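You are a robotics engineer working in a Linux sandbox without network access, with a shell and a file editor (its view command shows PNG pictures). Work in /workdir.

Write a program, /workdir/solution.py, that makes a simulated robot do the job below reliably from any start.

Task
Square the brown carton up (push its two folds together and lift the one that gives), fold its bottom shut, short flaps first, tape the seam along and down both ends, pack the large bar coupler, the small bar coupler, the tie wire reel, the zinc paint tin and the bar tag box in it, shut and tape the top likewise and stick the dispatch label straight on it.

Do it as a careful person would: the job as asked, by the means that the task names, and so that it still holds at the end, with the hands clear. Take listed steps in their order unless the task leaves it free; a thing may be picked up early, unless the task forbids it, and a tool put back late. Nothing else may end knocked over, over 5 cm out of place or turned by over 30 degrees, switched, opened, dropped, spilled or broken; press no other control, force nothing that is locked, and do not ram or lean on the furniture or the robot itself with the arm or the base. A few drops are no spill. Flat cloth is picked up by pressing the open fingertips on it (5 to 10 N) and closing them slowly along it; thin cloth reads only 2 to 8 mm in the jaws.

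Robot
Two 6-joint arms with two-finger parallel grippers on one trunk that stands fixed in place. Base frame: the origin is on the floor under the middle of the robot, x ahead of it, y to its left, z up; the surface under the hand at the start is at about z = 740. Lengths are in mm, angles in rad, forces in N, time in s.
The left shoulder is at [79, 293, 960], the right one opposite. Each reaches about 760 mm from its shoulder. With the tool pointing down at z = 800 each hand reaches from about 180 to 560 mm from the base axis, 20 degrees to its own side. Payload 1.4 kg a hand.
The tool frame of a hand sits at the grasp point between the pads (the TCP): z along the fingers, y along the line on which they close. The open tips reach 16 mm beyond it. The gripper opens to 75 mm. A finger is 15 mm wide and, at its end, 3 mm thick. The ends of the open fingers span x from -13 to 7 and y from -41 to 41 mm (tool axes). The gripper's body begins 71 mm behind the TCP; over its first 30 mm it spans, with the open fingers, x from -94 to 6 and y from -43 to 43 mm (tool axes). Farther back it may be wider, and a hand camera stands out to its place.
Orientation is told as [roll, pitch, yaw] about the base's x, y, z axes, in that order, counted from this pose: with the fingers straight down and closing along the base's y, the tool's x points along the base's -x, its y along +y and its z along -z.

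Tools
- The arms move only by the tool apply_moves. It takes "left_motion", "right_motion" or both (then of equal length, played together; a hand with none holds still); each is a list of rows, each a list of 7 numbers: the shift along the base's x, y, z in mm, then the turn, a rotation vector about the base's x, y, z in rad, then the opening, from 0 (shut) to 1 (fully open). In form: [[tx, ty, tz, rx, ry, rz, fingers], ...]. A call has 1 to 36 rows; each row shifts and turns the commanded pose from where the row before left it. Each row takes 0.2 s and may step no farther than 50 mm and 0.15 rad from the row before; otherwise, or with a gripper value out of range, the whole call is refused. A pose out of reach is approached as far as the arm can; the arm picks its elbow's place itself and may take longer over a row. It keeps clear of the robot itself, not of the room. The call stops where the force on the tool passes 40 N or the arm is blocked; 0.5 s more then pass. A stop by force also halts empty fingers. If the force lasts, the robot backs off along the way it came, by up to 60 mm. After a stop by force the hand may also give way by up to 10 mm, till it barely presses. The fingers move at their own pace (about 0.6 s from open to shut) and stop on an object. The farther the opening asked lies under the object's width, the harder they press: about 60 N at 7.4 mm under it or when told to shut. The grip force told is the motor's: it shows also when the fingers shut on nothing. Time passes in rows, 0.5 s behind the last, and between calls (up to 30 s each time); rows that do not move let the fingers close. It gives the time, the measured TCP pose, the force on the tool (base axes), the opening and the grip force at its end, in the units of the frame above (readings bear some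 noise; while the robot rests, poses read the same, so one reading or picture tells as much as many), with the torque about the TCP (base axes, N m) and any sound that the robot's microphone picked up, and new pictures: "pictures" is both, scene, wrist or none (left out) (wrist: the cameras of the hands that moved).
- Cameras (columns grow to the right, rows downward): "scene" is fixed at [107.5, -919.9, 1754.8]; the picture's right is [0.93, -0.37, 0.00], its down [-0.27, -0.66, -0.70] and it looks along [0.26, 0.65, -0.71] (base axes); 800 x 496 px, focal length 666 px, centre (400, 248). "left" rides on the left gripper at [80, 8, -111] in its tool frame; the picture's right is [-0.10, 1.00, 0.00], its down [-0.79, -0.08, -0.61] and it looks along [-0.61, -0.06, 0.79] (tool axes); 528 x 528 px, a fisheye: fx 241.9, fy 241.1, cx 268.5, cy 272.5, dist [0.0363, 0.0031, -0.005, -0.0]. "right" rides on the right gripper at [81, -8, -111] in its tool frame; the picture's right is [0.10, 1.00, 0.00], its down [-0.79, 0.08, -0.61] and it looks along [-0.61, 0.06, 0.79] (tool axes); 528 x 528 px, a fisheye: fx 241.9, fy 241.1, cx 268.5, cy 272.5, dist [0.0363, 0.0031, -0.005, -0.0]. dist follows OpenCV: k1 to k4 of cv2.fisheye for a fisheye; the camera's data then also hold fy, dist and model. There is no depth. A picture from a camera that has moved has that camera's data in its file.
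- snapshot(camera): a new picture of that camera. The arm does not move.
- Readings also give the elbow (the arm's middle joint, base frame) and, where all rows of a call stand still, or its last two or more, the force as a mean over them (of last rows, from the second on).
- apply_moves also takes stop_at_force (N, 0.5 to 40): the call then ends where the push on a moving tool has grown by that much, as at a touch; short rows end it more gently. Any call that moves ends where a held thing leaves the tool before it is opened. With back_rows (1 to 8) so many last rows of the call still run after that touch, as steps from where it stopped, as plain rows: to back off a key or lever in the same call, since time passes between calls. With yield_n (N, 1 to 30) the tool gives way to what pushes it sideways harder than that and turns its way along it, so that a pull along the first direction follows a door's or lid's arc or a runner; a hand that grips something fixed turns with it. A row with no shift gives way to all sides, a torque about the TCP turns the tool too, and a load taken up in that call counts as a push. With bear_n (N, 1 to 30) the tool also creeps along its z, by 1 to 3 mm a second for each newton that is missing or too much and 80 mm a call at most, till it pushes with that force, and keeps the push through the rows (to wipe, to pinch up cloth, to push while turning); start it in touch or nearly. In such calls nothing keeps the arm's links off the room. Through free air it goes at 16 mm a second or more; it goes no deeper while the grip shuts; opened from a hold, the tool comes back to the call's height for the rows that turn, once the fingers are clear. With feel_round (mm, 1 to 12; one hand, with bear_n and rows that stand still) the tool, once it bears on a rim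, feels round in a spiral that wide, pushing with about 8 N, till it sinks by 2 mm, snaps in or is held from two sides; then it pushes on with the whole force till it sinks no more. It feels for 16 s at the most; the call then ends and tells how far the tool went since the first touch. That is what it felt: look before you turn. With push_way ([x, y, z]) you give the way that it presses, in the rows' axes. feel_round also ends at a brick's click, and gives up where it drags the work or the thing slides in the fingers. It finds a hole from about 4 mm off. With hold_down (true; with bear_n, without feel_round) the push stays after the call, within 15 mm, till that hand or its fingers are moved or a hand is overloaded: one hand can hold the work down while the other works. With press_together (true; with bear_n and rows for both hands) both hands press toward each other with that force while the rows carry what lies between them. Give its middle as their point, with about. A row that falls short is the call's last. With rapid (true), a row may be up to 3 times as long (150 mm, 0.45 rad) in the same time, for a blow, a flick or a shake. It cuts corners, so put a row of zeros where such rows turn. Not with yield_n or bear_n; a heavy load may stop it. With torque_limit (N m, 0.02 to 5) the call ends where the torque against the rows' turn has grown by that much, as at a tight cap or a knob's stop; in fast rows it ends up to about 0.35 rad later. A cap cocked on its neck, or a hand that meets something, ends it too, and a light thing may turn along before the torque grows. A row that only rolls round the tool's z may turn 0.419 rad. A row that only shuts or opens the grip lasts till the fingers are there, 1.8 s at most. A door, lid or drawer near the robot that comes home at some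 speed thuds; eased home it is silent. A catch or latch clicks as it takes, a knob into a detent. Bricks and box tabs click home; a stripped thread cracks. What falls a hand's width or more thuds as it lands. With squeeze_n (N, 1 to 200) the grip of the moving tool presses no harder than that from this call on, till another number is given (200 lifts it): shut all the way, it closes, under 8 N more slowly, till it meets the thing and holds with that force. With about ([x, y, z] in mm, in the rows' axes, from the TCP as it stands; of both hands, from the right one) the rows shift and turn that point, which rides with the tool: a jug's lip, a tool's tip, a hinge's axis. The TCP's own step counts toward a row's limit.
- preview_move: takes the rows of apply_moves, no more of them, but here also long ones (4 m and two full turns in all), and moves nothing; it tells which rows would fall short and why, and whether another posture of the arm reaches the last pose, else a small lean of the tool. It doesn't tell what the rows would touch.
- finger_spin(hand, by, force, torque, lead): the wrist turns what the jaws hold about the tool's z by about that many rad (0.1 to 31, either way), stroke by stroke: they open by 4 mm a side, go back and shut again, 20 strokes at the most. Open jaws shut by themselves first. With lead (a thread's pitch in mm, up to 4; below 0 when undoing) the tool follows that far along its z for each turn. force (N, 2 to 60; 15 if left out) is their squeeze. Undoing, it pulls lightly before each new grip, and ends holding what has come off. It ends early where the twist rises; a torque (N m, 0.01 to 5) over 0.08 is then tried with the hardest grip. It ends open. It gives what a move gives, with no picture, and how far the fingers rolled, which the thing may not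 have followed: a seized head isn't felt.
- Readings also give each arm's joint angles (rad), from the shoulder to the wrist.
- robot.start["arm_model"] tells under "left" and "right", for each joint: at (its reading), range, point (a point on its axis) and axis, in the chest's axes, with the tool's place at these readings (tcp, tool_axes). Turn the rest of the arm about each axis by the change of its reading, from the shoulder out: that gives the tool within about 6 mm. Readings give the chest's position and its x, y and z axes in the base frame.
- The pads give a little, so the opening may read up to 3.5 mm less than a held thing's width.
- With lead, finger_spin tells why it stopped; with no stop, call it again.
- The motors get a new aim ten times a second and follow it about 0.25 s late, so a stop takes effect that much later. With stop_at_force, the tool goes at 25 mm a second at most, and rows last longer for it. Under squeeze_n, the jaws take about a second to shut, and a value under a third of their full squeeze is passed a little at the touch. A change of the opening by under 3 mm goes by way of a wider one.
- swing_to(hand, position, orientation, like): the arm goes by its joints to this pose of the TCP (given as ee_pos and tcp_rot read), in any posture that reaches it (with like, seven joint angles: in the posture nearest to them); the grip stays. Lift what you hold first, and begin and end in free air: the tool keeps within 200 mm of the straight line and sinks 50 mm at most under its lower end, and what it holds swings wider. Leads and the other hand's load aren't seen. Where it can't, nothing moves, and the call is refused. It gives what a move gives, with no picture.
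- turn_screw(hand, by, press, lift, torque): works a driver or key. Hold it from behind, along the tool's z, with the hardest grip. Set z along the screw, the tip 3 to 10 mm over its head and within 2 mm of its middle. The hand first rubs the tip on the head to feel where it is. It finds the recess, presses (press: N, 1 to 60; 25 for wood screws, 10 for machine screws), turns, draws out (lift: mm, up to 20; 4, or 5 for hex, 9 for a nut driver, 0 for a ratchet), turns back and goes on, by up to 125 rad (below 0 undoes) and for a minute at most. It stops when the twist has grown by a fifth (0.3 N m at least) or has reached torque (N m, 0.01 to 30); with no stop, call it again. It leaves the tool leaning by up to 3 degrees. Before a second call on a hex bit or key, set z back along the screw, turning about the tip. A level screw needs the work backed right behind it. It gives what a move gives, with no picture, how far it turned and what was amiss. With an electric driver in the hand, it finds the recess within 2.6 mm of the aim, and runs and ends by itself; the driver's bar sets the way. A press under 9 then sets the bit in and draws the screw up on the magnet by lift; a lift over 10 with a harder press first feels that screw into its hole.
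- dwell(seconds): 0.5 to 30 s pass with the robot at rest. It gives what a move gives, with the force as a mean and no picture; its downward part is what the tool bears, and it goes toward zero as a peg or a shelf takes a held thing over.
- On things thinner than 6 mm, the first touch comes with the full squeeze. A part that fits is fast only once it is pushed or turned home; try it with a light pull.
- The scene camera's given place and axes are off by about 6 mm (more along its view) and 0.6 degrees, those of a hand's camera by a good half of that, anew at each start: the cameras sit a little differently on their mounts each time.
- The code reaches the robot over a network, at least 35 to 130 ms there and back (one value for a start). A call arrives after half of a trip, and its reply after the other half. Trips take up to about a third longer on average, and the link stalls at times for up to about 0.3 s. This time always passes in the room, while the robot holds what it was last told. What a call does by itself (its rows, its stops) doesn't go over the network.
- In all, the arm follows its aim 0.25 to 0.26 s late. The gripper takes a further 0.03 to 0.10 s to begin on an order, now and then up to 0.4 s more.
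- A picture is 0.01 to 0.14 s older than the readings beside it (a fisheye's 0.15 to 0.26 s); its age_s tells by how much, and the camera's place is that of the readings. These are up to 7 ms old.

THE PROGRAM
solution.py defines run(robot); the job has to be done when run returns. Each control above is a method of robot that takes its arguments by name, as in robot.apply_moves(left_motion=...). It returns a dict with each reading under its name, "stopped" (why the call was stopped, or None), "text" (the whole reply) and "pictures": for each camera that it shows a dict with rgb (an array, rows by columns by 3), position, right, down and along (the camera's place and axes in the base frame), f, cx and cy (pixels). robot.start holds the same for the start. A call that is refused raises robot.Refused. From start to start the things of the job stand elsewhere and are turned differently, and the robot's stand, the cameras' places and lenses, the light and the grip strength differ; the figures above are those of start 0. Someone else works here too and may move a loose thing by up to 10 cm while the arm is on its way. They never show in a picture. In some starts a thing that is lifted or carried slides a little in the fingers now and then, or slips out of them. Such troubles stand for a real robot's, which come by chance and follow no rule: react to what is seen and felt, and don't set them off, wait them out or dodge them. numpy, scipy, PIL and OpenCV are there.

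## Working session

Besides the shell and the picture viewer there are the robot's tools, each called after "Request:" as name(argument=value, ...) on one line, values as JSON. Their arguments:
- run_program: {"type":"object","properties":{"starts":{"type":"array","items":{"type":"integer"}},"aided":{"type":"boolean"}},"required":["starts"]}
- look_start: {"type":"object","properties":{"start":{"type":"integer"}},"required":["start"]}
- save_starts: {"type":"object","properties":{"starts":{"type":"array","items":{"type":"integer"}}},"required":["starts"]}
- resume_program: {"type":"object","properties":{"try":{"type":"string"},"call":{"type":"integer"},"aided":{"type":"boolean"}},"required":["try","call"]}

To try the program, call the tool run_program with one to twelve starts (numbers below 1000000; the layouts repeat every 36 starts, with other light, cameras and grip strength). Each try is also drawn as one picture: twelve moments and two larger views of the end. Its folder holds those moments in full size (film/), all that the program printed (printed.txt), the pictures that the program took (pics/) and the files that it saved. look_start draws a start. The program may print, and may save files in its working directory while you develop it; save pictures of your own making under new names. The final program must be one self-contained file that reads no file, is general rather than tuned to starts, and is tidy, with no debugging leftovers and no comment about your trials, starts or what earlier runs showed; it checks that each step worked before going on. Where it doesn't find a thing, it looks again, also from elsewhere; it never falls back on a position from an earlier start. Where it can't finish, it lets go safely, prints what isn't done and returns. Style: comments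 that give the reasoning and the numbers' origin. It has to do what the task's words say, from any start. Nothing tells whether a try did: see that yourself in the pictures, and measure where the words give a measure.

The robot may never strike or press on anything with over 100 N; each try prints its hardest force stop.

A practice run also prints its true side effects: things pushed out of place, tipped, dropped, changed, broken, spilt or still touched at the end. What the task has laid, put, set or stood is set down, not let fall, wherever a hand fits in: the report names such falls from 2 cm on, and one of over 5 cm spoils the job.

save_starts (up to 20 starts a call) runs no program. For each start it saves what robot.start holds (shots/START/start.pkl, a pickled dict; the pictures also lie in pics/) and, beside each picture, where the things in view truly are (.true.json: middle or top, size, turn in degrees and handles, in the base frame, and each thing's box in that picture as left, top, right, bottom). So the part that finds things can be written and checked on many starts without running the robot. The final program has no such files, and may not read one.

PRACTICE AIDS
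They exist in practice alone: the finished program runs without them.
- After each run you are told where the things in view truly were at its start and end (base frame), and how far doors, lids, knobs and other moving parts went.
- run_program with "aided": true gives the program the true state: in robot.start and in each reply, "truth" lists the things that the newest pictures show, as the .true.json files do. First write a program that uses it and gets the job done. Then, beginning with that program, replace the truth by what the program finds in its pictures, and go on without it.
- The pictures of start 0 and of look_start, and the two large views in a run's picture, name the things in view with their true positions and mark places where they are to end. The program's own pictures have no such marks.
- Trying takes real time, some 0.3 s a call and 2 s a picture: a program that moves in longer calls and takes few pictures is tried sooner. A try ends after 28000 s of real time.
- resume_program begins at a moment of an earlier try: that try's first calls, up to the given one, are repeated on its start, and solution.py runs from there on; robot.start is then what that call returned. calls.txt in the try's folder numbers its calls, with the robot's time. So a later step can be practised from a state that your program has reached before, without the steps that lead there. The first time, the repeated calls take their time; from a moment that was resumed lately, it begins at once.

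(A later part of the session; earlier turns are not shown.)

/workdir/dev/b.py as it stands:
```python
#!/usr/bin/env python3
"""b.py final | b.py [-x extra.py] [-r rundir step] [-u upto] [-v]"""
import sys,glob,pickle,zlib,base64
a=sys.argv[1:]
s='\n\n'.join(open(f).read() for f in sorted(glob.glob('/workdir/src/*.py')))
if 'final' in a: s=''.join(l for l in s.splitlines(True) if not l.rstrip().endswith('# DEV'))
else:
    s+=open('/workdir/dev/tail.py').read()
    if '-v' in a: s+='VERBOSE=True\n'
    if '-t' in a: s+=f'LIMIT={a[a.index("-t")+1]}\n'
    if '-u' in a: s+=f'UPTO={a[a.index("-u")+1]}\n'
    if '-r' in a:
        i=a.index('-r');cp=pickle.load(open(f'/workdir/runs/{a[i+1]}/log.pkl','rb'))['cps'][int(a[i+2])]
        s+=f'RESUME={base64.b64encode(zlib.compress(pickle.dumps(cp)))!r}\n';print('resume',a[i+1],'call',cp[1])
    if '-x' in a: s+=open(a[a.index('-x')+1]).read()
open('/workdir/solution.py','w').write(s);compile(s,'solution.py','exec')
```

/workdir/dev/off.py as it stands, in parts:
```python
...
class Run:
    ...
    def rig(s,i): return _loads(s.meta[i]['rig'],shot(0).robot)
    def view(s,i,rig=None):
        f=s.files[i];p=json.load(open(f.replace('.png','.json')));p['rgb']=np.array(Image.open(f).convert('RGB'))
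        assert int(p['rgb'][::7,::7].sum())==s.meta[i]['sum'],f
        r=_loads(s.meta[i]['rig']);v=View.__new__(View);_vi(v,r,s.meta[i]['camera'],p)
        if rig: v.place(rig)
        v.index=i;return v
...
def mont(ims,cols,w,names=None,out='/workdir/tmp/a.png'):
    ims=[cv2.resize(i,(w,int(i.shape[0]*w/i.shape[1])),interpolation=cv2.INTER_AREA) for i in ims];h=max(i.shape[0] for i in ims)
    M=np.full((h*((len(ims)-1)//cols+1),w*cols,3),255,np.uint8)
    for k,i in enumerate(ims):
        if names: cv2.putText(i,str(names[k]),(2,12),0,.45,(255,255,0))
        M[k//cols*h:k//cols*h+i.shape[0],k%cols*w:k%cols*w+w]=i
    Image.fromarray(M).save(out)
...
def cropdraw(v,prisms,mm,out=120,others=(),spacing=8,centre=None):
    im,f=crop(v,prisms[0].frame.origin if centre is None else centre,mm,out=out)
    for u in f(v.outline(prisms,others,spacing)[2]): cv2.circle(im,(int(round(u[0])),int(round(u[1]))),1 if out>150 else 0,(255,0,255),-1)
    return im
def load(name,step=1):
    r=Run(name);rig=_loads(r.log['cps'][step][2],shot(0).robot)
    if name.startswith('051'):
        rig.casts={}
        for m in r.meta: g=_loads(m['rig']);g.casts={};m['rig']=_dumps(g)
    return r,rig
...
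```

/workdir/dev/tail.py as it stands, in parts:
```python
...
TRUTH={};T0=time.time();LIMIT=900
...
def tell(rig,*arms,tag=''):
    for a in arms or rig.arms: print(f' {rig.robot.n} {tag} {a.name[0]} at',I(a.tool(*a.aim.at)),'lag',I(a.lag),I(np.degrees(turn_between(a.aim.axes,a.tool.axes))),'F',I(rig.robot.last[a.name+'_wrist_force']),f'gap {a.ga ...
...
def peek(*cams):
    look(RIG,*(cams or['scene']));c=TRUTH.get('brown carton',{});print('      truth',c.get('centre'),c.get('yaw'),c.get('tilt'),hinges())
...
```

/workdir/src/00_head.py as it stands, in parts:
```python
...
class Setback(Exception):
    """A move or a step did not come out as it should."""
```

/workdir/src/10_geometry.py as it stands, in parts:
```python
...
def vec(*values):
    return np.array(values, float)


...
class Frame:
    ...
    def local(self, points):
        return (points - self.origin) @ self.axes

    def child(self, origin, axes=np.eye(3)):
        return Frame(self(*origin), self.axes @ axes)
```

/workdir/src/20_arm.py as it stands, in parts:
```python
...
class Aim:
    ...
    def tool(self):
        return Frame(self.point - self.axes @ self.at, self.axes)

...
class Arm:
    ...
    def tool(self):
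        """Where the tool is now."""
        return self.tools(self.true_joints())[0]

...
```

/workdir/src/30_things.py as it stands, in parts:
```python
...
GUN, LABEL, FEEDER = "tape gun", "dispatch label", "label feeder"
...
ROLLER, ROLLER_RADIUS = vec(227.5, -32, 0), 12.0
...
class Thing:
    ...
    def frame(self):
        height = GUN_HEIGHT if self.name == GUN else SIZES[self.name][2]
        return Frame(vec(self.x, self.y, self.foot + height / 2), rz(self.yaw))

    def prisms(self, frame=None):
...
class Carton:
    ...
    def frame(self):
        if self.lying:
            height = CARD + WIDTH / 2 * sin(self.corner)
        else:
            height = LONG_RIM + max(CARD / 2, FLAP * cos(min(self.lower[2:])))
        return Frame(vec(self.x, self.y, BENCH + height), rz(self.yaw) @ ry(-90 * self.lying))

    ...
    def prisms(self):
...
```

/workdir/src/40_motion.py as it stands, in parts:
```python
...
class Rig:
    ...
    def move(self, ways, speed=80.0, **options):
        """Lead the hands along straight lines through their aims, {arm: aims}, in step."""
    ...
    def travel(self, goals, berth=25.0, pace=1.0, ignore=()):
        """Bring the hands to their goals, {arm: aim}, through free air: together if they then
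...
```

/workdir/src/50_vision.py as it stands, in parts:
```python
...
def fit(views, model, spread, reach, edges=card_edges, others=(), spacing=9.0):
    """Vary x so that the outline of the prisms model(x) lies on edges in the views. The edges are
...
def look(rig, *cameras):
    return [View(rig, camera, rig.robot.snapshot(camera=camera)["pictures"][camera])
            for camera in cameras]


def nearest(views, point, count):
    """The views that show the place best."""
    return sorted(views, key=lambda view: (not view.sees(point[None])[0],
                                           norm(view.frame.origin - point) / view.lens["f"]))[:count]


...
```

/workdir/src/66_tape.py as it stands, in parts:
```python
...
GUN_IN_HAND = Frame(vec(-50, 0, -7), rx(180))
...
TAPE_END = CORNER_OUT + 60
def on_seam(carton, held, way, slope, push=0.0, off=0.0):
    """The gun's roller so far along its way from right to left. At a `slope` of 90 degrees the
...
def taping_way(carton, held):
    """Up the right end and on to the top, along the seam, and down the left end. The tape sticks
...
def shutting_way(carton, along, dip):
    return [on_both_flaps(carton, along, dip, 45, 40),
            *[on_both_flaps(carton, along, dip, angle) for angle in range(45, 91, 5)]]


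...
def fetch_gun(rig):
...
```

View /workdir/tmp/a.png

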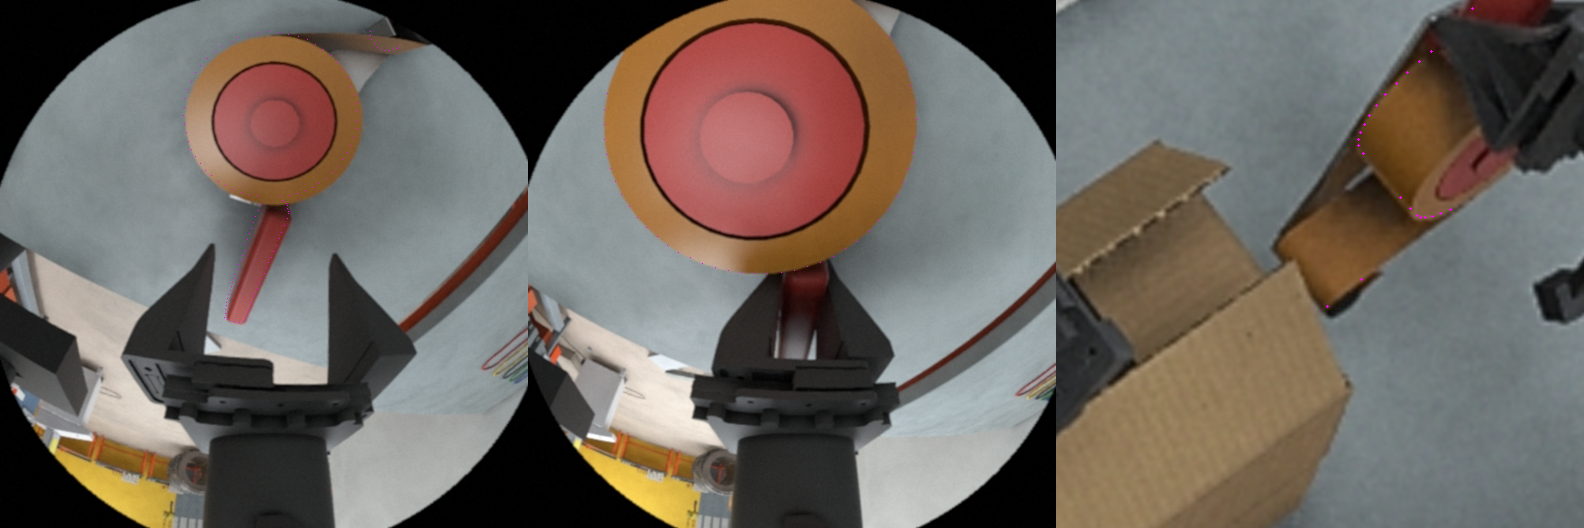

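```bash
cd /workdir; for r in 044 045 046; do echo $r; grep -h "roller" runs/${r}_start4/printed.txt runs/${r}_start4/*.txt | awk '!s[$0]++' | cut -c1-100 | head -12; done; cat > tmp/t.py <<'E'
exec(open('/workdir/dev/off.py').read())
r=Run('059_start2');v=r.view(0);rig=r.rig(1);g=Thing(GUN,368.3,-602.1,10.1)
r2=Run('054_start2');rg=r2.rig(27);vs=nearest([r2.view(i,rg) for i in range(25)],g.frame(*ROLLER),3)
mont([cropdraw(w,g.prisms()[::-1],60,400,spacing=3) for w in vs+[v]],4,400)
E
python3 tmp/t.py
```

```text
044
     roller 0,-144,-48 T [0.0, 0.03, 0.04] lF -0,-0,7
     roller -3,-129,-46 T [-0.66, -0.12, -0.02] lF -1,1,8
     roller -5,-127,-14 T [-0.7, -0.13, -0.02] lF -1,1,10
     roller -34,-126,-34 T [-0.29, -0.11, 0.03] lF -0,-0,6
     roller -45,-116,-44 T [-1.13, -0.17, 0.43] lF -0,2,10
     roller 1,-53,39 T [0.07, 0.01, 0.0] lF -0,1,8
045
     roller -1,-30,68 T [0.26, -0.05, 0.05] lF 0,1,8
     roller 0,-120,96 T [0.25, -0.02, 0.0] lF -1,1,9
     roller -2,-229,58 T [0.17, 0.01, -0.06] lF 0,1,9
     roller -0,-299,-20 T [0.2, 0.03, 0.0] lF 0,2,9
046
     roller -1,-143,-63 T [-0.03, -0.02, 0.05] lF 0,-1,7
     roller -1,-129,-13 T [-0.4, -0.07, -0.02] lF -1,0,8
     roller 2,-107,13 T [0.14, 0.03, 0.03] lF 1,-2,6
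     roller -3,15,10 T [0.19, -0.03, 0.04] lF 1,-2,6
     roller -13,40,13 T [0.47, -0.15, 0.17] lF 0,1,1
     roller -13,40,12 T [0.25, -0.08, 0.09] lF -1,1,0
     roller -4,32,-1 T [-1.3, -0.01, -0.19] lF 0,2,1
     roller 6,25,-0 T [-1.4, 0.05, -0.02] lF 0,1,-0
     roller 18,103,3 T [-1.0, -0.02, -0.04] lF 2,1,1
     roller 22,99,4 T [-0.97, 0.14, -0.24] lF -1,1,0
```

View /workdir/tmp/a.png

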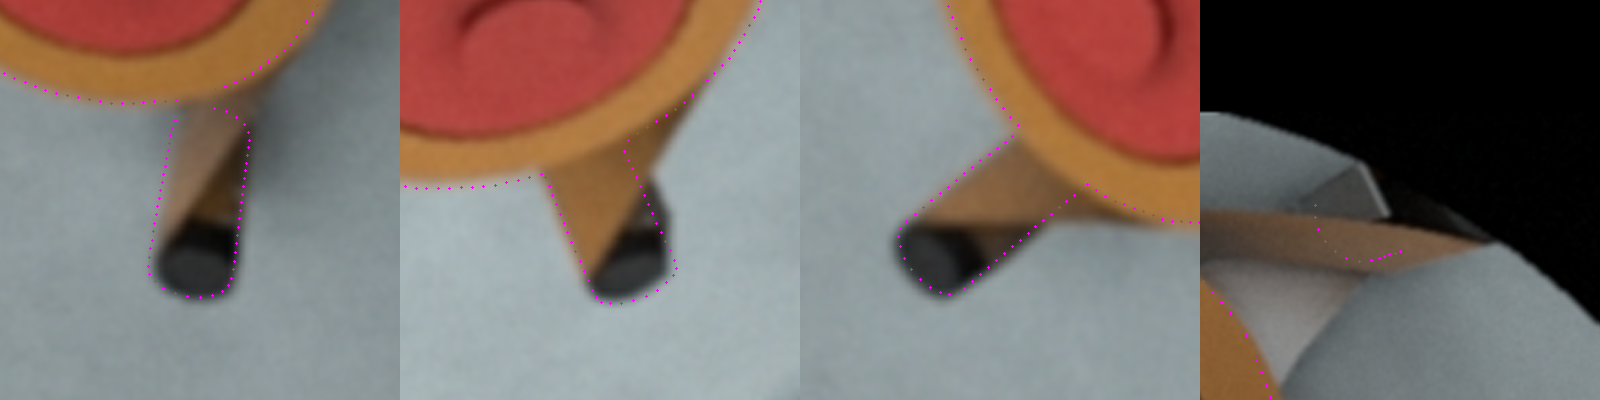

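```bash
cd /workdir; cat > tmp/x.py <<'E'
def gunfit(rig):
    v=look(rig,'right')[0];tool=rig.right.tool;g=Thing(GUN,0,0,0)
    f=fit([v],lambda x:g.prisms(tool.child(x[:3]).child(GUN_IN_HAND.origin,GUN_IN_HAND.axes))[1:2],(5,5,3),12,card_edges,(),6.)
    t=TRUTH['red tape gun'];print('     hub',f.x,'true centre',tool.local(vec(*t['centre'])),'handle',tool.local(vec(*t['handles'][0])),'rw',TRUTH['right wall']['centre'],TRUTH['right wall']['call'],'T',rig.robot.last['right_ft_torque'],rig.robot.last['right_finger_force'])
def HOOK(rig,i):
    left,right=rig.arms
    fetch_gun(rig)
    rig.travel({right: taping_way(rig.carton, right.load.frame)[0][0]}, pace=0.6)
    w=shutting_way(rig.carton,30,40);rig.travel({left:w[0]});rig.move({left:w},50);c=rig.carton
    gunfit(rig);peek()
    for f in(0,2,4,6,8,0):
        rig.move({right:[on_seam(c,right.load.frame,-TAPE_END+10,106,f)]},30);gunfit(rig);peek();tell(rig,left)
    rig.move({right:[on_seam(c,right.load.frame,w,100,0,25) for w in(-190,-145,-130,-115,-80)]},50)
    for f in(0,2,4,6,8):
        rig.move({right:[on_seam(c,right.load.frame,-80,90,f)]},30);gunfit(rig)
    peek()
    raise Setback('end')
E
python3 dev/b.py -v -r 058_start2 4 -x tmp/x.py
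```

```text
resume 058_start2 call 103
```

Request:
resume_program(try="058_start2", call=103, aided=true)

```text
start 2: the program ran to its end; ended at 220 s after 47 calls; force stops 0; side effects: wk carton back bottom is still touched; wk carton front bottom is still touched; wk gun is still touched; picture: runs/060_start2/film.png
truly, at the start (base frame, mm): brown carton middle [410.0, -145.0, 742.0], turned -90.0 degrees; large bar coupler middle [311.0, 214.0, 756.0], turned -173.0 degrees; brown carton inside top [365.0, -145.0, 828.0], turned -90.0 degrees; small bar coupler middle [423.0, 61.0, 753.0], turned 125.0 degrees; tie wire reel middle [285.0, 31.0, 755.0], turned -175.0 degrees; zinc paint tin middle [405.0, 250.0, 760.0], turned 73.0 degrees; bar tag box middle [418.0, 147.0, 755.0], turned -172.0 degrees; dispatch label middle [555.0, 70.0, 815.0], turned -90.0 degrees; brown carton left bottom flap middle [320.0, -110.0, 749.0], turned to 0.0 degrees (shut 90.0, open 0.0); brown carton front bottom flap middle [316.0, -145.0, 742.0], turned to 0.0 degrees (shut 90.0, open 0.0); brown carton left wall middle [410.0, -110.0, 749.0], turned to 2.0 degrees (shut 90.0, open 0.0); brown carton left top flap middle [500.0, -110.0, 749.0], turned to 0.0 degrees (shut 90.0, open 0.0); brown carton back bottom flap middle [316.0, -315.0, 752.0], turned to 0.0 degrees (shut 90.0, open 0.0); brown carton front top flap middle [504.0, -145.0, 742.0], turned to 0.0 degrees (shut 90.0, open 0.0); brown carton back wall middle [410.0, -315.0, 752.0], turned to 178.0 degrees (shut 90.0, open 0.0); brown carton back top flap middle [504.0, -315.0, 752.0], turned to 0.0 degrees (shut 90.0, open 0.0)
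truly, at the end (base frame, mm): brown carton middle [327.0, -111.0, 876.0], turned -89.0 degrees; large bar coupler middle [311.0, 214.0, 756.0], turned -173.0 degrees; brown carton inside top [413.0, -109.0, 921.0], turned -89.0 degrees; small bar coupler middle [423.0, 61.0, 753.0], turned 125.0 degrees; tie wire reel middle [285.0, 31.0, 755.0], turned -175.0 degrees; zinc paint tin middle [405.0, 250.0, 760.0], turned 73.0 degrees; bar tag box middle [418.0, 147.0, 755.0], turned -172.0 degrees; dispatch label middle [555.0, 70.0, 815.0], turned -90.0 degrees; brown carton front bottom flap middle [370.0, -110.0, 927.0], turned to 90.1 degrees (shut 90.0, open 0.0); brown carton back bottom flap middle [457.0, -114.0, 927.0], turned to 90.3 degrees (shut 90.0, open 0.0); red tape gun middle [419.0, -279.0, 1082.0], turned -175.0 degrees; brown carton left bottom flap middle [410.0, -33.0, 923.0], turned to 90.1 degrees (shut 90.0, open 0.0); brown carton right bottom flap middle [417.0, -191.0, 923.0], turned to 90.3 degrees (shut 90.0, open 0.0); brown carton back wall middle [500.0, -113.0, 876.0], turned to 91.9 degrees (shut 90.0, open 0.0); brown carton left wall middle [410.0, 10.0, 876.0], turned to 88.1 degrees (shut 90.0, open 0.0); brown carton front top flap middle [327.0, -111.0, 783.0], turned to 1.1 degrees (shut 90.0, open 0.0)
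truly, parts that move: brown carton left bottom flap turns from 90 (shut) to 0 (open) degrees: 0 at the start, 0 to 90.2 on the way, 90.1 at the end; brown carton front bottom flap turns from 90 (shut) to 0 (open) degrees: 0 at the start, 0 to 90.1 on the way, 90.1 at the end; brown carton left wall turns from 90 (shut) to 0 (open) degrees: 2 at the start, 2 to 88.6 on the way, 88.1 at the end; brown carton left top flap turns from 90 (shut) to 0 (open) degrees: 0 at the start, 0 to 0 on the way, 0 at the end; brown carton back bottom flap turns from 90 (shut) to 0 (open) degrees: 0 at the start, 0 to 90.3 on the way, 90.3 at the end; brown carton front top flap turns from 90 (shut) to 0 (open) degrees: 0 at the start, 0 to 1.4 on the way, 1.1 at the end; brown carton back wall turns from 90 (shut) to 0 (open) degrees: 178 at the start, 91.4 to 178 on the way, 91.9 at the end; brown carton back top flap turns from 90 (shut) to 0 (open) degrees: 0 at the start, 0 to 0 on the way, 0 at the end
```

```bash
cd /workdir; dev/o | tail -n +10 | cut -c1-150 | sed 's/lbf.*//'
```

```text
 111 fetch_gun r at 480,-576,809 lag -1,2,-5 0,0,0 F -0,-1,-5 gap 21.8
      truth [329.0, -153.0, 876.0] -89.0 90 bbf=41 fbf=42 
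 115 HOOK l at 416,-123,936 lag -1,-1,2 -0,-0,-0 F 0,-0,9 gap 37.6
     hub [-2.6  0.6 -3.2] true centre [ 36.5 -18.3  -2.3] handle [-57.6  -1.7  -1. ] rw [419.0, -276.0, 876.0] 0 T [0.03, -0.05, -0.01] 56.4
      truth [329.0, -152.0, 876.0] -89.0 90 bbf=87 fbf=87 
 118 HOOK r at 416,-289,873 lag -1,-1,0 -0,-0,-0 F -0,-1,-4 gap 21.8
     hub [-2.1  0.2 -3.3] true centre [ 35.3 -19.5  -3.7] handle [-57.6  -2.6  -1.5] rw [419.0, -276.0, 876.0] 119 T [-0.01, -0.09, 0.05] 56.8
      truth [329.0, -152.0, 876.0] -89.0 90 bbf=87 fbf=87 
 120  l at 416,-123,936 lag -1,-1,2 -0,-0,-0 F 0,-1,8 gap 37.6
 121 HOOK r at 416,-287,875 lag -1,1,2 -0,-0,0 F 0,-2,-4 gap 21.8
     hub [-2.4 -0.1 -3.1] true centre [ 35.2 -21.1  -3.3] handle [-58.6  -3.7  -1.7] rw [419.0, -276.0, 876.0] 122 T [-0.32, 0.01, 0.0] 56.6
      truth [329.0, -152.0, 876.0] -89.0 90 bbf=87 fbf=87 
 123  l at 416,-123,935 lag -1,-1,1 -0,-0,0 F 1,0,8 gap 37.6
 124 HOOK r at 415,-281,876 lag -2,6,4 1,-0,1 F 0,-4,-5 gap 21.8
     hub [-2.1 -0.1 -3.2] true centre [ 35.  -21.6  -3.7] handle [-58.8  -3.4  -2.4] rw [420.0, -271.0, 876.0] 125 T [-0.49, -0.06, -0.06] 56.6
      truth [329.0, -148.0, 876.0] -88.0 90 bbf=87 fbf=87 
 126  l at 416,-123,935 lag -1,-1,1 -0,-0,0 F 1,-1,8 gap 37.6
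 127 HOOK r at 409,-264,877 lag -8,23,4 3,1,3 F -0,-3,-4 gap 21.8
     hub [-2.6  0.3 -3.1] true centre [ 35.2 -21.   -3. ] handle [-58.5  -3.9  -1.8] rw [419.0, -253.0, 876.0] 128 T [-0.49, -0.06, 0.0] 56.7
      truth [328.0, -132.0, 876.0] -88.0 90 bbf=89 fbf=89 
 129  l at 415,-122,934 lag -2,-0,-0 0,0,-0 F -1,0,6 gap 37.6
 130 HOOK r at 400,-246,877 lag -17,42,4 6,2,5 F 2,-3,-4 gap 21.8
     hub [-2.3  0.2 -3.2] true centre [ 35.4 -21.5  -3.8] handle [-58.1  -4.2  -2.4] rw [416.0, -234.0, 876.0] 131 T [-0.54, -0.06, -0.01] 57.2
      truth [326.0, -111.0, 876.0] -89.0 90 bbf=89 fbf=89 
 132  l at 415,-122,933 lag -2,-0,-1 0,0,0 F 0,1,7 gap 37.6
 133 HOOK r at 412,-283,870 lag -5,5,-3 1,1,0 F -1,1,-4 gap 21.8
     hub [-2.4  0.3 -2.7] true centre [ 35.4 -18.   -2.7] handle [-57.6  -0.8  -0.8] rw [416.0, -234.0, 876.0] 134 T [0.0, -0.03, -0.01] 56.7
      truth [326.0, -111.0, 876.0] -89.0 90 bbf=89 fbf=89 
 135  l at 415,-122,933 lag -2,-0,-1 0,0,0 F -0,0,7 gap 37.6
 136 HOOK r at 414,-231,966 lag -2,1,1 0,0,0 F 0,-0,-3 gap 21.8
 137 HOOK r at 416,-233,940 lag -1,-1,-0 -0,0,0 F 1,0,-4 gap 21.8
     hub [-2.3  0.4 -3. ] true centre [ 35.  -16.8  -4.3] handle [-58.1   0.9  -3.5] rw [416.0, -234.0, 876.0] 138 T [0.09, 0.02, 0.02] 56.5
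 139 HOOK r at 415,-230,940 lag -2,2,-1 0,0,0 F 1,0,-2 gap 21.8
     hub [-2.7  0.3 -2.6] true centre [ 35.6 -17.8  -5.1] handle [-58.4   0.3  -3.5] rw [416.0, -234.0, 876.0] 140 T [0.15, 0.03, -0.04] 56.4
   ** 141  {'heard': 'rip'}
 141 HOOK r at 416,-229,941 lag -0,3,-0 0,-0,0 F 0,0,1 gap 21.8
     hub [-2.5  0.1 -3.1] true centre [ 36.  -17.5  -4.7] handle [-58.   -0.3  -3.5] rw [416.0, -234.0, 876.0] 142 T [0.13, 0.01, -0.04] 57.0
 143 HOOK r at 416,-230,941 lag -1,2,0 0,-0,0 F 1,0,1 gap 21.8
     hub [-2.5  0.3 -2.8] true centre [ 36.5 -17.2  -4.5] handle [-57.5  -0.1  -3.3] rw [416.0, -234.0, 876.0] 144 T [0.2, -0.17, 0.0] 56.7
 145 HOOK r at 417,-229,941 lag -0,3,1 0,-0,0 F 1,-0,4 gap 21.8
     hub [-2.5  0.2 -2.9] true centre [ 36.9 -17.5  -4.7] handle [-56.1  -0.4  -3.4] rw [417.0, -234.0, 876.0] 146 T [0.33, -0.14, -0.04] 56.0
      truth [327.0, -111.0, 876.0] -89.0 90 bbf=90 fbf=90 
SETBACK end ['HOOK:2080']
 147  l at 414,-121,932 lag -3,0,-2 0,0,0 F -1,-0,9 gap 37.6
 147  r at 417,-229,941 lag -0,3,1 0,-0,0 F 1,-0,4 gap 21.8
      truth [327.0, -111.0, 876.0] -89.0 90 bbf=90 fbf=90 
07:57
```

```bash
cd /workdir && wc -l src/*.py dev/*.py && cat src/00_head.py src/10_geometry.py src/20_arm.py
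```

```text
    29 src/00_head.py
    89 src/10_geometry.py
   224 src/20_arm.py
   153 src/30_things.py
   340 src/40_motion.py
   292 src/50_vision.py
   144 src/55_calibrate.py
   167 src/57_survey.py
   171 src/60_square.py
    88 src/62_turn.py
   105 src/64_flaps.py
   153 src/66_tape.py
    11 src/90_run.py
    16 dev/b.py
    60 dev/cal1.py
    36 dev/cal2.py
    46 dev/cal3.py
    34 dev/cam.py
     9 dev/crop.py
   152 dev/drv.py
    15 dev/dry.py
    10 dev/gun.py
    54 dev/kin.py
    25 dev/lay.py
    24 dev/lay2.py
    14 dev/mont.py
    77 dev/off.py
    39 dev/p1.py
    15 dev/p10.py
    17 dev/p11.py
    11 dev/p12.py
     9 dev/p13.py
    30 dev/p14.py
    24 dev/p15.py
    21 dev/p16.py
    15 dev/p17.py
    14 dev/p18.py
    31 dev/p19.py
    19 dev/p2.py
    27 dev/p20.py
    25 dev/p21.py
    15 dev/p22.py
    13 dev/p23.py
    19 dev/p24.py
    13 dev/p25.py
    15 dev/p3.py
    22 dev/p4.py
    13 dev/p5.py
    11 dev/p6.py
    22 dev/p7.py
    18 dev/p8.py
    22 dev/p9.py
     6 dev/pic.py
     5 dev/stubs.py
    71 dev/tail.py
  3100 total
"""Erect, tape, pack, shut and label the brown carton with two light arms.

The arms are soft and read their own poses badly, so the program

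* first calibrates both arms and all cameras on the outline of the flat carton,
* keeps a model of everything on the bench, which it fits to new pictures before it touches a
  thing and after each step, to see whether the step worked,
* asks for forces rather than positions wherever a hand presses on something.

Lengths are in mm, forces in N and torques in N m. Joint angles and rotation vectors are in rad,
all other angles in degrees. Sizes of the things and of the hand were measured in pictures.
"""
import itertools
import math
from dataclasses import dataclass, field, replace
from functools import partial

import cv2
import numpy as np
from scipy.ndimage import gaussian_filter1d
from scipy.spatial.transform import Rotation

cv2.setNumThreads(1)

BENCH = 740.0  # height of the bench top, as the task gives it


class Setback(Exception):
    """A move or a step did not come out as it should."""
# ---------------------------------------------------------------------------------------------
# Geometry
# ---------------------------------------------------------------------------------------------

def vec(*values):
    return np.array(values, float)


ZERO, UP = vec(0, 0, 0), vec(0, 0, 1)
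DOWNWARD = np.diag([-1.0, 1.0, -1.0])  # the tool's axes at roll = pitch = yaw = 0


def sin(degrees):
    return math.sin(math.radians(degrees))


def cos(degrees):
    return math.cos(math.radians(degrees))


def norm(v):
    return np.linalg.norm(v, axis=-1)


def unit(v):
    return v / (norm(v)[..., None] + 1e-12)


def bearing(v):
    return math.degrees(math.atan2(v[1], v[0]))


def wrap(degrees, period=360):
    return (degrees + period / 2) % period - period / 2


def about(axis, radians):
    """Rotation matrices about the x (0), y (1) or z (2) axis, for one angle or for many."""
    i, j = (axis + 1) % 3, (axis + 2) % 3
    m = np.zeros(np.shape(radians) + (3, 3))
    m[..., axis, axis] = 1
    m[..., i, i] = m[..., j, j] = np.cos(radians)
    m[..., j, i] = np.sin(radians)
    m[..., i, j] = -m[..., j, i]
    return m


def rx(degrees):
    return about(0, math.radians(degrees))


def ry(degrees):
    return about(1, math.radians(degrees))


def rz(degrees):
    return about(2, math.radians(degrees))


def rotation(vector):
    return Rotation.from_rotvec(vector).as_matrix()


def turn_between(old, new):
    """The rotation vector, in base axes, that takes the axes `old` to `new`."""
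    return Rotation.from_matrix(new @ np.swapaxes(old, -1, -2)).as_rotvec()


def pointing(heading, dip, roll=0.0):
    """Tool axes with the fingers `dip` below level; at roll 0 the camera hangs under the hand."""
    return rz(heading) @ ry(dip - 90) @ DOWNWARD @ rz(roll)


@dataclass(frozen=True)
class Frame:
    origin: np.ndarray
    axes: np.ndarray

    def __call__(self, x, y, z):
        return self.origin + self.axes @ vec(x, y, z)

    def world(self, points):
        return self.origin + points @ self.axes.T

    def local(self, points):
        return (points - self.origin) @ self.axes

    def child(self, origin, axes=np.eye(3)):
        return Frame(self(*origin), self.axes @ axes)
# ---------------------------------------------------------------------------------------------
# The arms
# ---------------------------------------------------------------------------------------------

# Link lengths and joint ranges follow from robot.start["arm_model"].
UPPER_ARM, FOREARM, FOREARM_BEND, WRIST, HAND, CRANK = 264.0, 252.24, 0.2402, 74.0, 166.2, 44.1
JOINT_MIN = vec(-2.583, -1.535, FOREARM_BEND + 0.1, -1.535, 0.035, -2.059)
JOINT_MAX = vec(3.019, 2.059, 3.054, 1.535, 3.106, 2.059)
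STIFFNESS = vec(80, 80, 80, 10, 10, 10)  # N m per rad between a joint's command and its reading
DRAG = 0.0045  # rad by which friction keeps a moving joint behind its command
LINK_WEIGHTS = (14.4, 9.6, 4.6, 9.8)  # upper arm, forearm, wrist and hand; only their ratio counts
FLEX_SHARE = vec(0, 0.3, 0.6, 1, 0, 0)  # the thinner a link, the more it bends unseen per N m
FULL_GAP = 75.0
TIP = vec(-1, 0, 16)  # the middle of the fingers' ends, in the tool frame

# What the readings do not show, and its likely size: six joint offsets, shift and tilt of the
# arm's foot, shift and tilt of the camera on the hand, and the links' flex (rad per N m).
FAULT_SPREAD = np.r_[[0.05] * 6, [8] * 3, [0.004] * 3, [2.5] * 3, [0.005] * 3, 0.0015]
USUAL_FAULTS = np.r_[np.zeros(18), 0.003]

# One finger as rows of balls: (z, thickness, radius, x of each ball), in the tool frame.
FINGER_ROWS = ((13, 3, 3.5, (-1,)), (5, 4, 4.5, (-8, 1)), (-5, 6, 5.5, (-16, -6, 4)),
               (-18, 12, 8, (-27, -12, 3)), (-34, 21, 11.5, (-41, -20, 0)),
               (-55, 30, 15, (-77, -53, -29, -5)))
FINGERS = np.array([(x, side * (thick - r), z, r, side) for z, thick, r, xs in FINGER_ROWS
                    for x in xs for side in (-1, 1)])
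PAD_BALLS = 12  # so many of the first balls make up the pads, which are meant to touch things
# The rest of the hand: slide plate, crank, motor, camera rod and camera.
HAND_BODY = np.array([(x, y, -78, 15) for x in (-80, -56, -32, -8) for y in (-29, 29)]
                     + [(-80, 0, -76, 15), (-8, 0, -76, 15), (-78, 0, -95, 14)]
                     + [(-CRANK, 0, z, 31) for z in (-105, -135, -166)]
                     + [(x, 0, -117, 9) for x in (-4, 16, 36, 56)] + [(85, 8, -117, 18)], float)
BOX_CORNERS = np.array(list(itertools.product((-1, 1), repeat=3)), float)


def headroom(axes, normal):
    """How far the shut hand, apart from its pads, keeps from a plane that its tips touch."""
    balls = np.vstack([FINGERS[PAD_BALLS:, :4], HAND_BODY])
    return ((balls[:, :3] - TIP) @ (normal @ axes) - balls[:, 3]).min() + 3


@dataclass(frozen=True)
class Aim:
    """Where the point `at` of the tool is to be, and what the hand is to exert there."""
    point: np.ndarray
    axes: np.ndarray
    gap: float = 0.0
    force: np.ndarray = field(default_factory=ZERO.copy)
    at: np.ndarray = field(default_factory=TIP.copy)
    torque: np.ndarray = field(default_factory=ZERO.copy)

    @property
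    def tool(self):
        return Frame(self.point - self.axes @ self.at, self.axes)

    def but(self, **changes):
        return replace(self, **changes)

    def shifted(self, step):
        return self.but(point=self.point + step)

    def eased(self):
        return self.but(force=ZERO, torque=ZERO)

    def back(self, distance):
        """The same pose drawn back along the fingers, without force."""
        return self.eased().shifted(-distance * self.axes[:, 2])

    def toward(self, goal, shares):
        """Aims on the straight way to `goal`."""
        start, turn = self.tool(*goal.at), turn_between(self.axes, goal.axes)
        return [goal.but(point=start + s * (goal.point - start),
                         axes=rotation(s * turn) @ self.axes,
                         force=self.force + s * (goal.force - self.force),
                         torque=self.torque + s * (goal.torque - self.torque)) for s in shares]


@dataclass(frozen=True)
class Load:
    """A thing in a hand: its frame and the balls that cover it, both in the tool frame."""
    name: str
    frame: Frame
    balls: np.ndarray
    weight: float
    centre: np.ndarray


class Posture:
    """The links of an arm at joint angles `q` (one row of six for each posture)."""

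    def __init__(self, side, q):
        column, pitch = about(2, -side * q[:, 0]), q[:, 1] + q[:, 2]
        self.foot = np.broadcast_to(vec(60, 300 * side, 960), (len(q), 3))
        self.shoulder = self.foot + 20 * column[..., 0]
        self.elbow = self.shoulder + UPPER_ARM * (column @ about(1, q[:, 1]))[..., 2]
        self.wrist = self.elbow + FOREARM * (column @ about(1, pitch - FOREARM_BEND))[..., 2]
        self.forearm_root = self.elbow - 60 * (column @ about(1, pitch))[..., 0]
        self.wrist_axes = column @ about(1, pitch + q[:, 3])
        self.knuckle = self.wrist + WRIST * self.wrist_axes[..., 2]
        self.axes = (self.wrist_axes @ about(0, -side * (q[:, 4] - math.pi / 2))
                     @ about(2, -side * q[:, 5]))
        self.tcp = self.knuckle + self.axes @ vec(CRANK, 0, HAND)
        self.pivots = np.stack([self.foot, self.shoulder, self.elbow, self.wrist,
                                self.knuckle, self.knuckle], 1)
        self.hinges = np.stack([-side * column[..., 2]] + [column[..., 1]] * 3
                               + [-side * self.wrist_axes[..., 0], -side * self.axes[..., 2]], 1)

    def torques(self, points, forces, torques=ZERO):
        """The joint torques with which the arm exerts these forces at these points."""
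        moments = np.cross(points[:, None] - self.pivots, forces[..., None, :]) / 1000
        return ((moments + torques[..., None, :]) * self.hinges).sum(-1)

    def own_weight(self):
        """The joint torques that hold the arm itself up."""
        middles = ((self.shoulder + self.elbow) / 2, (self.elbow + self.wrist) / 2,
                   0.2 * self.wrist + 0.8 * self.knuckle, self.knuckle + 56 * self.axes[..., 2])
        return sum(self.torques(middle, weight * UP) * (np.arange(6) <= last)
                   for middle, weight, last in zip(middles, LINK_WEIGHTS, (1, 2, 3, 5)))


class Arm:
    """One arm. All poses and joint angles are true ones unless they are called `read`."""

    def __init__(self, name):
        self.name = name
        self.side = 1 if name == "left" else -1
        self.faults = USUAL_FAULTS.copy()
        self.aim = None  # what it was last asked for
        self.sent = None  # the command that the robot holds for it, in read coordinates
        self.adrift = False  # a stop has reset that command, so it is known only roughly
        self.effort = np.zeros(6)  # joint torques asked for beyond the arm's own weight
        self.lead = np.zeros(6)  # what is added to the command against the expected friction
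        self.trim = np.zeros(6)  # and what is added because the readings showed it missing
        self.read = np.zeros(6)
        self.gap = FULL_GAP
        self.load = None

    def inverse(self, tcp, axes):
        """Joint angles for many poses, and how far (rad) each keeps from the joints' ends."""
        knuckle = tcp - axes @ vec(CRANK, 0, HAND) - vec(60, 300 * self.side, 960)
        azimuth = np.arctan2(knuckle[:, 1], knuckle[:, 0])
        local = about(2, -azimuth) @ axes
        pitch = (np.arctan2(local[:, 0, 2], local[:, 2, 2]) + 0.8) % (2 * math.pi) - 0.8
        lean = -np.arcsin(np.clip(local[:, 1, 2], -1, 1))
        local = about(0, -lean) @ about(1, -pitch) @ local
        roll = np.arctan2(local[:, 1, 0], local[:, 0, 0])
        out = norm(knuckle[:, :2]) - 20 - WRIST * np.sin(pitch)
        up = knuckle[:, 2] - WRIST * np.cos(pitch)
        stretch = (out ** 2 + up ** 2 - UPPER_ARM ** 2 - FOREARM ** 2) / (2 * UPPER_ARM * FOREARM)
        bend = np.arccos(np.clip(stretch, -1, 1))
        lift = np.arctan2(out, up) - np.arctan2(FOREARM * np.sin(bend),
                                                UPPER_ARM + FOREARM * np.cos(bend))
        elbow = bend + FOREARM_BEND
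        q = np.stack([-self.side * azimuth, lift, elbow, pitch - lift - elbow,
                      math.pi / 2 - self.side * lean, -self.side * roll], 1)
        return q, np.minimum(q - JOINT_MIN, JOINT_MAX - q).min(1) - np.maximum(stretch - 1, 0)

    def footing(self, faults=None):
        """The frame in which the ideal arm stands: shifted and tilted about its foot."""
        faults = self.faults if faults is None else faults
        foot, tilt = vec(60, 300 * self.side, 960), rotation(faults[9:12])
        return Frame(foot + faults[6:9] - tilt @ foot, tilt)

    def solve(self, aims):
        footing = self.footing()
        axes = np.array([aim.axes for aim in aims])
        tcp = np.array([aim.point - aim.axes @ aim.at for aim in aims])
        return self.inverse(footing.local(tcp), footing.axes.T @ axes)

    def efforts(self, q, aims):
        """The joint torques that carry the load and exert what the aims ask for."""
        posture = Posture(self.side, q)
        effort = posture.torques(*(np.array([getattr(aim, part) for aim in aims])
                                   for part in ("point", "force", "torque")))
        if self.load:
            effort += posture.torques(posture.tcp + posture.axes @ self.load.centre,
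                                      self.load.weight * UP)
        return effort

    def strain(self, q, effort):
        return -FLEX_SHARE * (Posture(self.side, q).own_weight() + effort)

    def commands(self, q, effort):
        """Read joint angles to command so that the soft arm gets to `q` and exerts `effort`."""
        return q - self.faults[:6] - self.faults[18] * self.strain(q, effort) + effort / STIFFNESS

    def true_joints(self, read=None, effort=None, faults=None):
        read = self.read[None] if read is None else read
        effort = self.effort[None] if effort is None else effort
        faults = self.faults if faults is None else faults
        return read + faults[:6] + faults[18] * self.strain(read, effort)

    def tools(self, q, faults=None):
        posture, footing = Posture(self.side, q), self.footing(faults)
        return [footing.child(tcp, axes) for tcp, axes in zip(posture.tcp, posture.axes)]

    @property
    def tool(self):
        """Where the tool is now."""
        return self.tools(self.true_joints())[0]

    @property
    def lag(self):
        """How far the point that was last aimed with is from its aim."""
        return self.tool(*self.aim.at) - self.aim.point

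    def balls(self, q, gaps):
        """Balls (x, y, z, radius) that cover the hand with its load, and the arm's links."""
        posture, footing = Posture(self.side, q), self.footing()
        parts = [FINGERS[:, :4], HAND_BODY * vec(1, self.side, 1, 1)]
        hand = np.tile(np.vstack(parts + ([self.load.balls] if self.load else [])), (len(q), 1, 1))
        hand[:, :len(FINGERS), 1] += np.reshape(gaps, (-1, 1)) / 2 * FINGERS[:, 4]
        hand[..., :3] = posture.tcp[:, None] + hand[..., :3] @ np.swapaxes(posture.axes, 1, 2)
        outward = -posture.wrist_axes[..., 0]
        links = [(posture.shoulder + s * (posture.elbow - posture.shoulder), 46)
                 for s in (0, 0.2, 0.4, 0.6, 0.8, 1)]
        links += [(posture.forearm_root + s * (posture.wrist - posture.forearm_root), 38)
                  for s in (0, 0.2, 0.4, 0.6, 0.8, 1)]
        links += [((posture.wrist + posture.knuckle) / 2 + 30 * outward, 38),
                  (posture.knuckle + 48 * outward, 36)]
        links = np.stack([np.c_[centre, np.full(len(q), r)] for centre, r in links], 1)
        for group in (hand, links):
            group[..., :3] = footing.world(group[..., :3])
        return hand, links
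```

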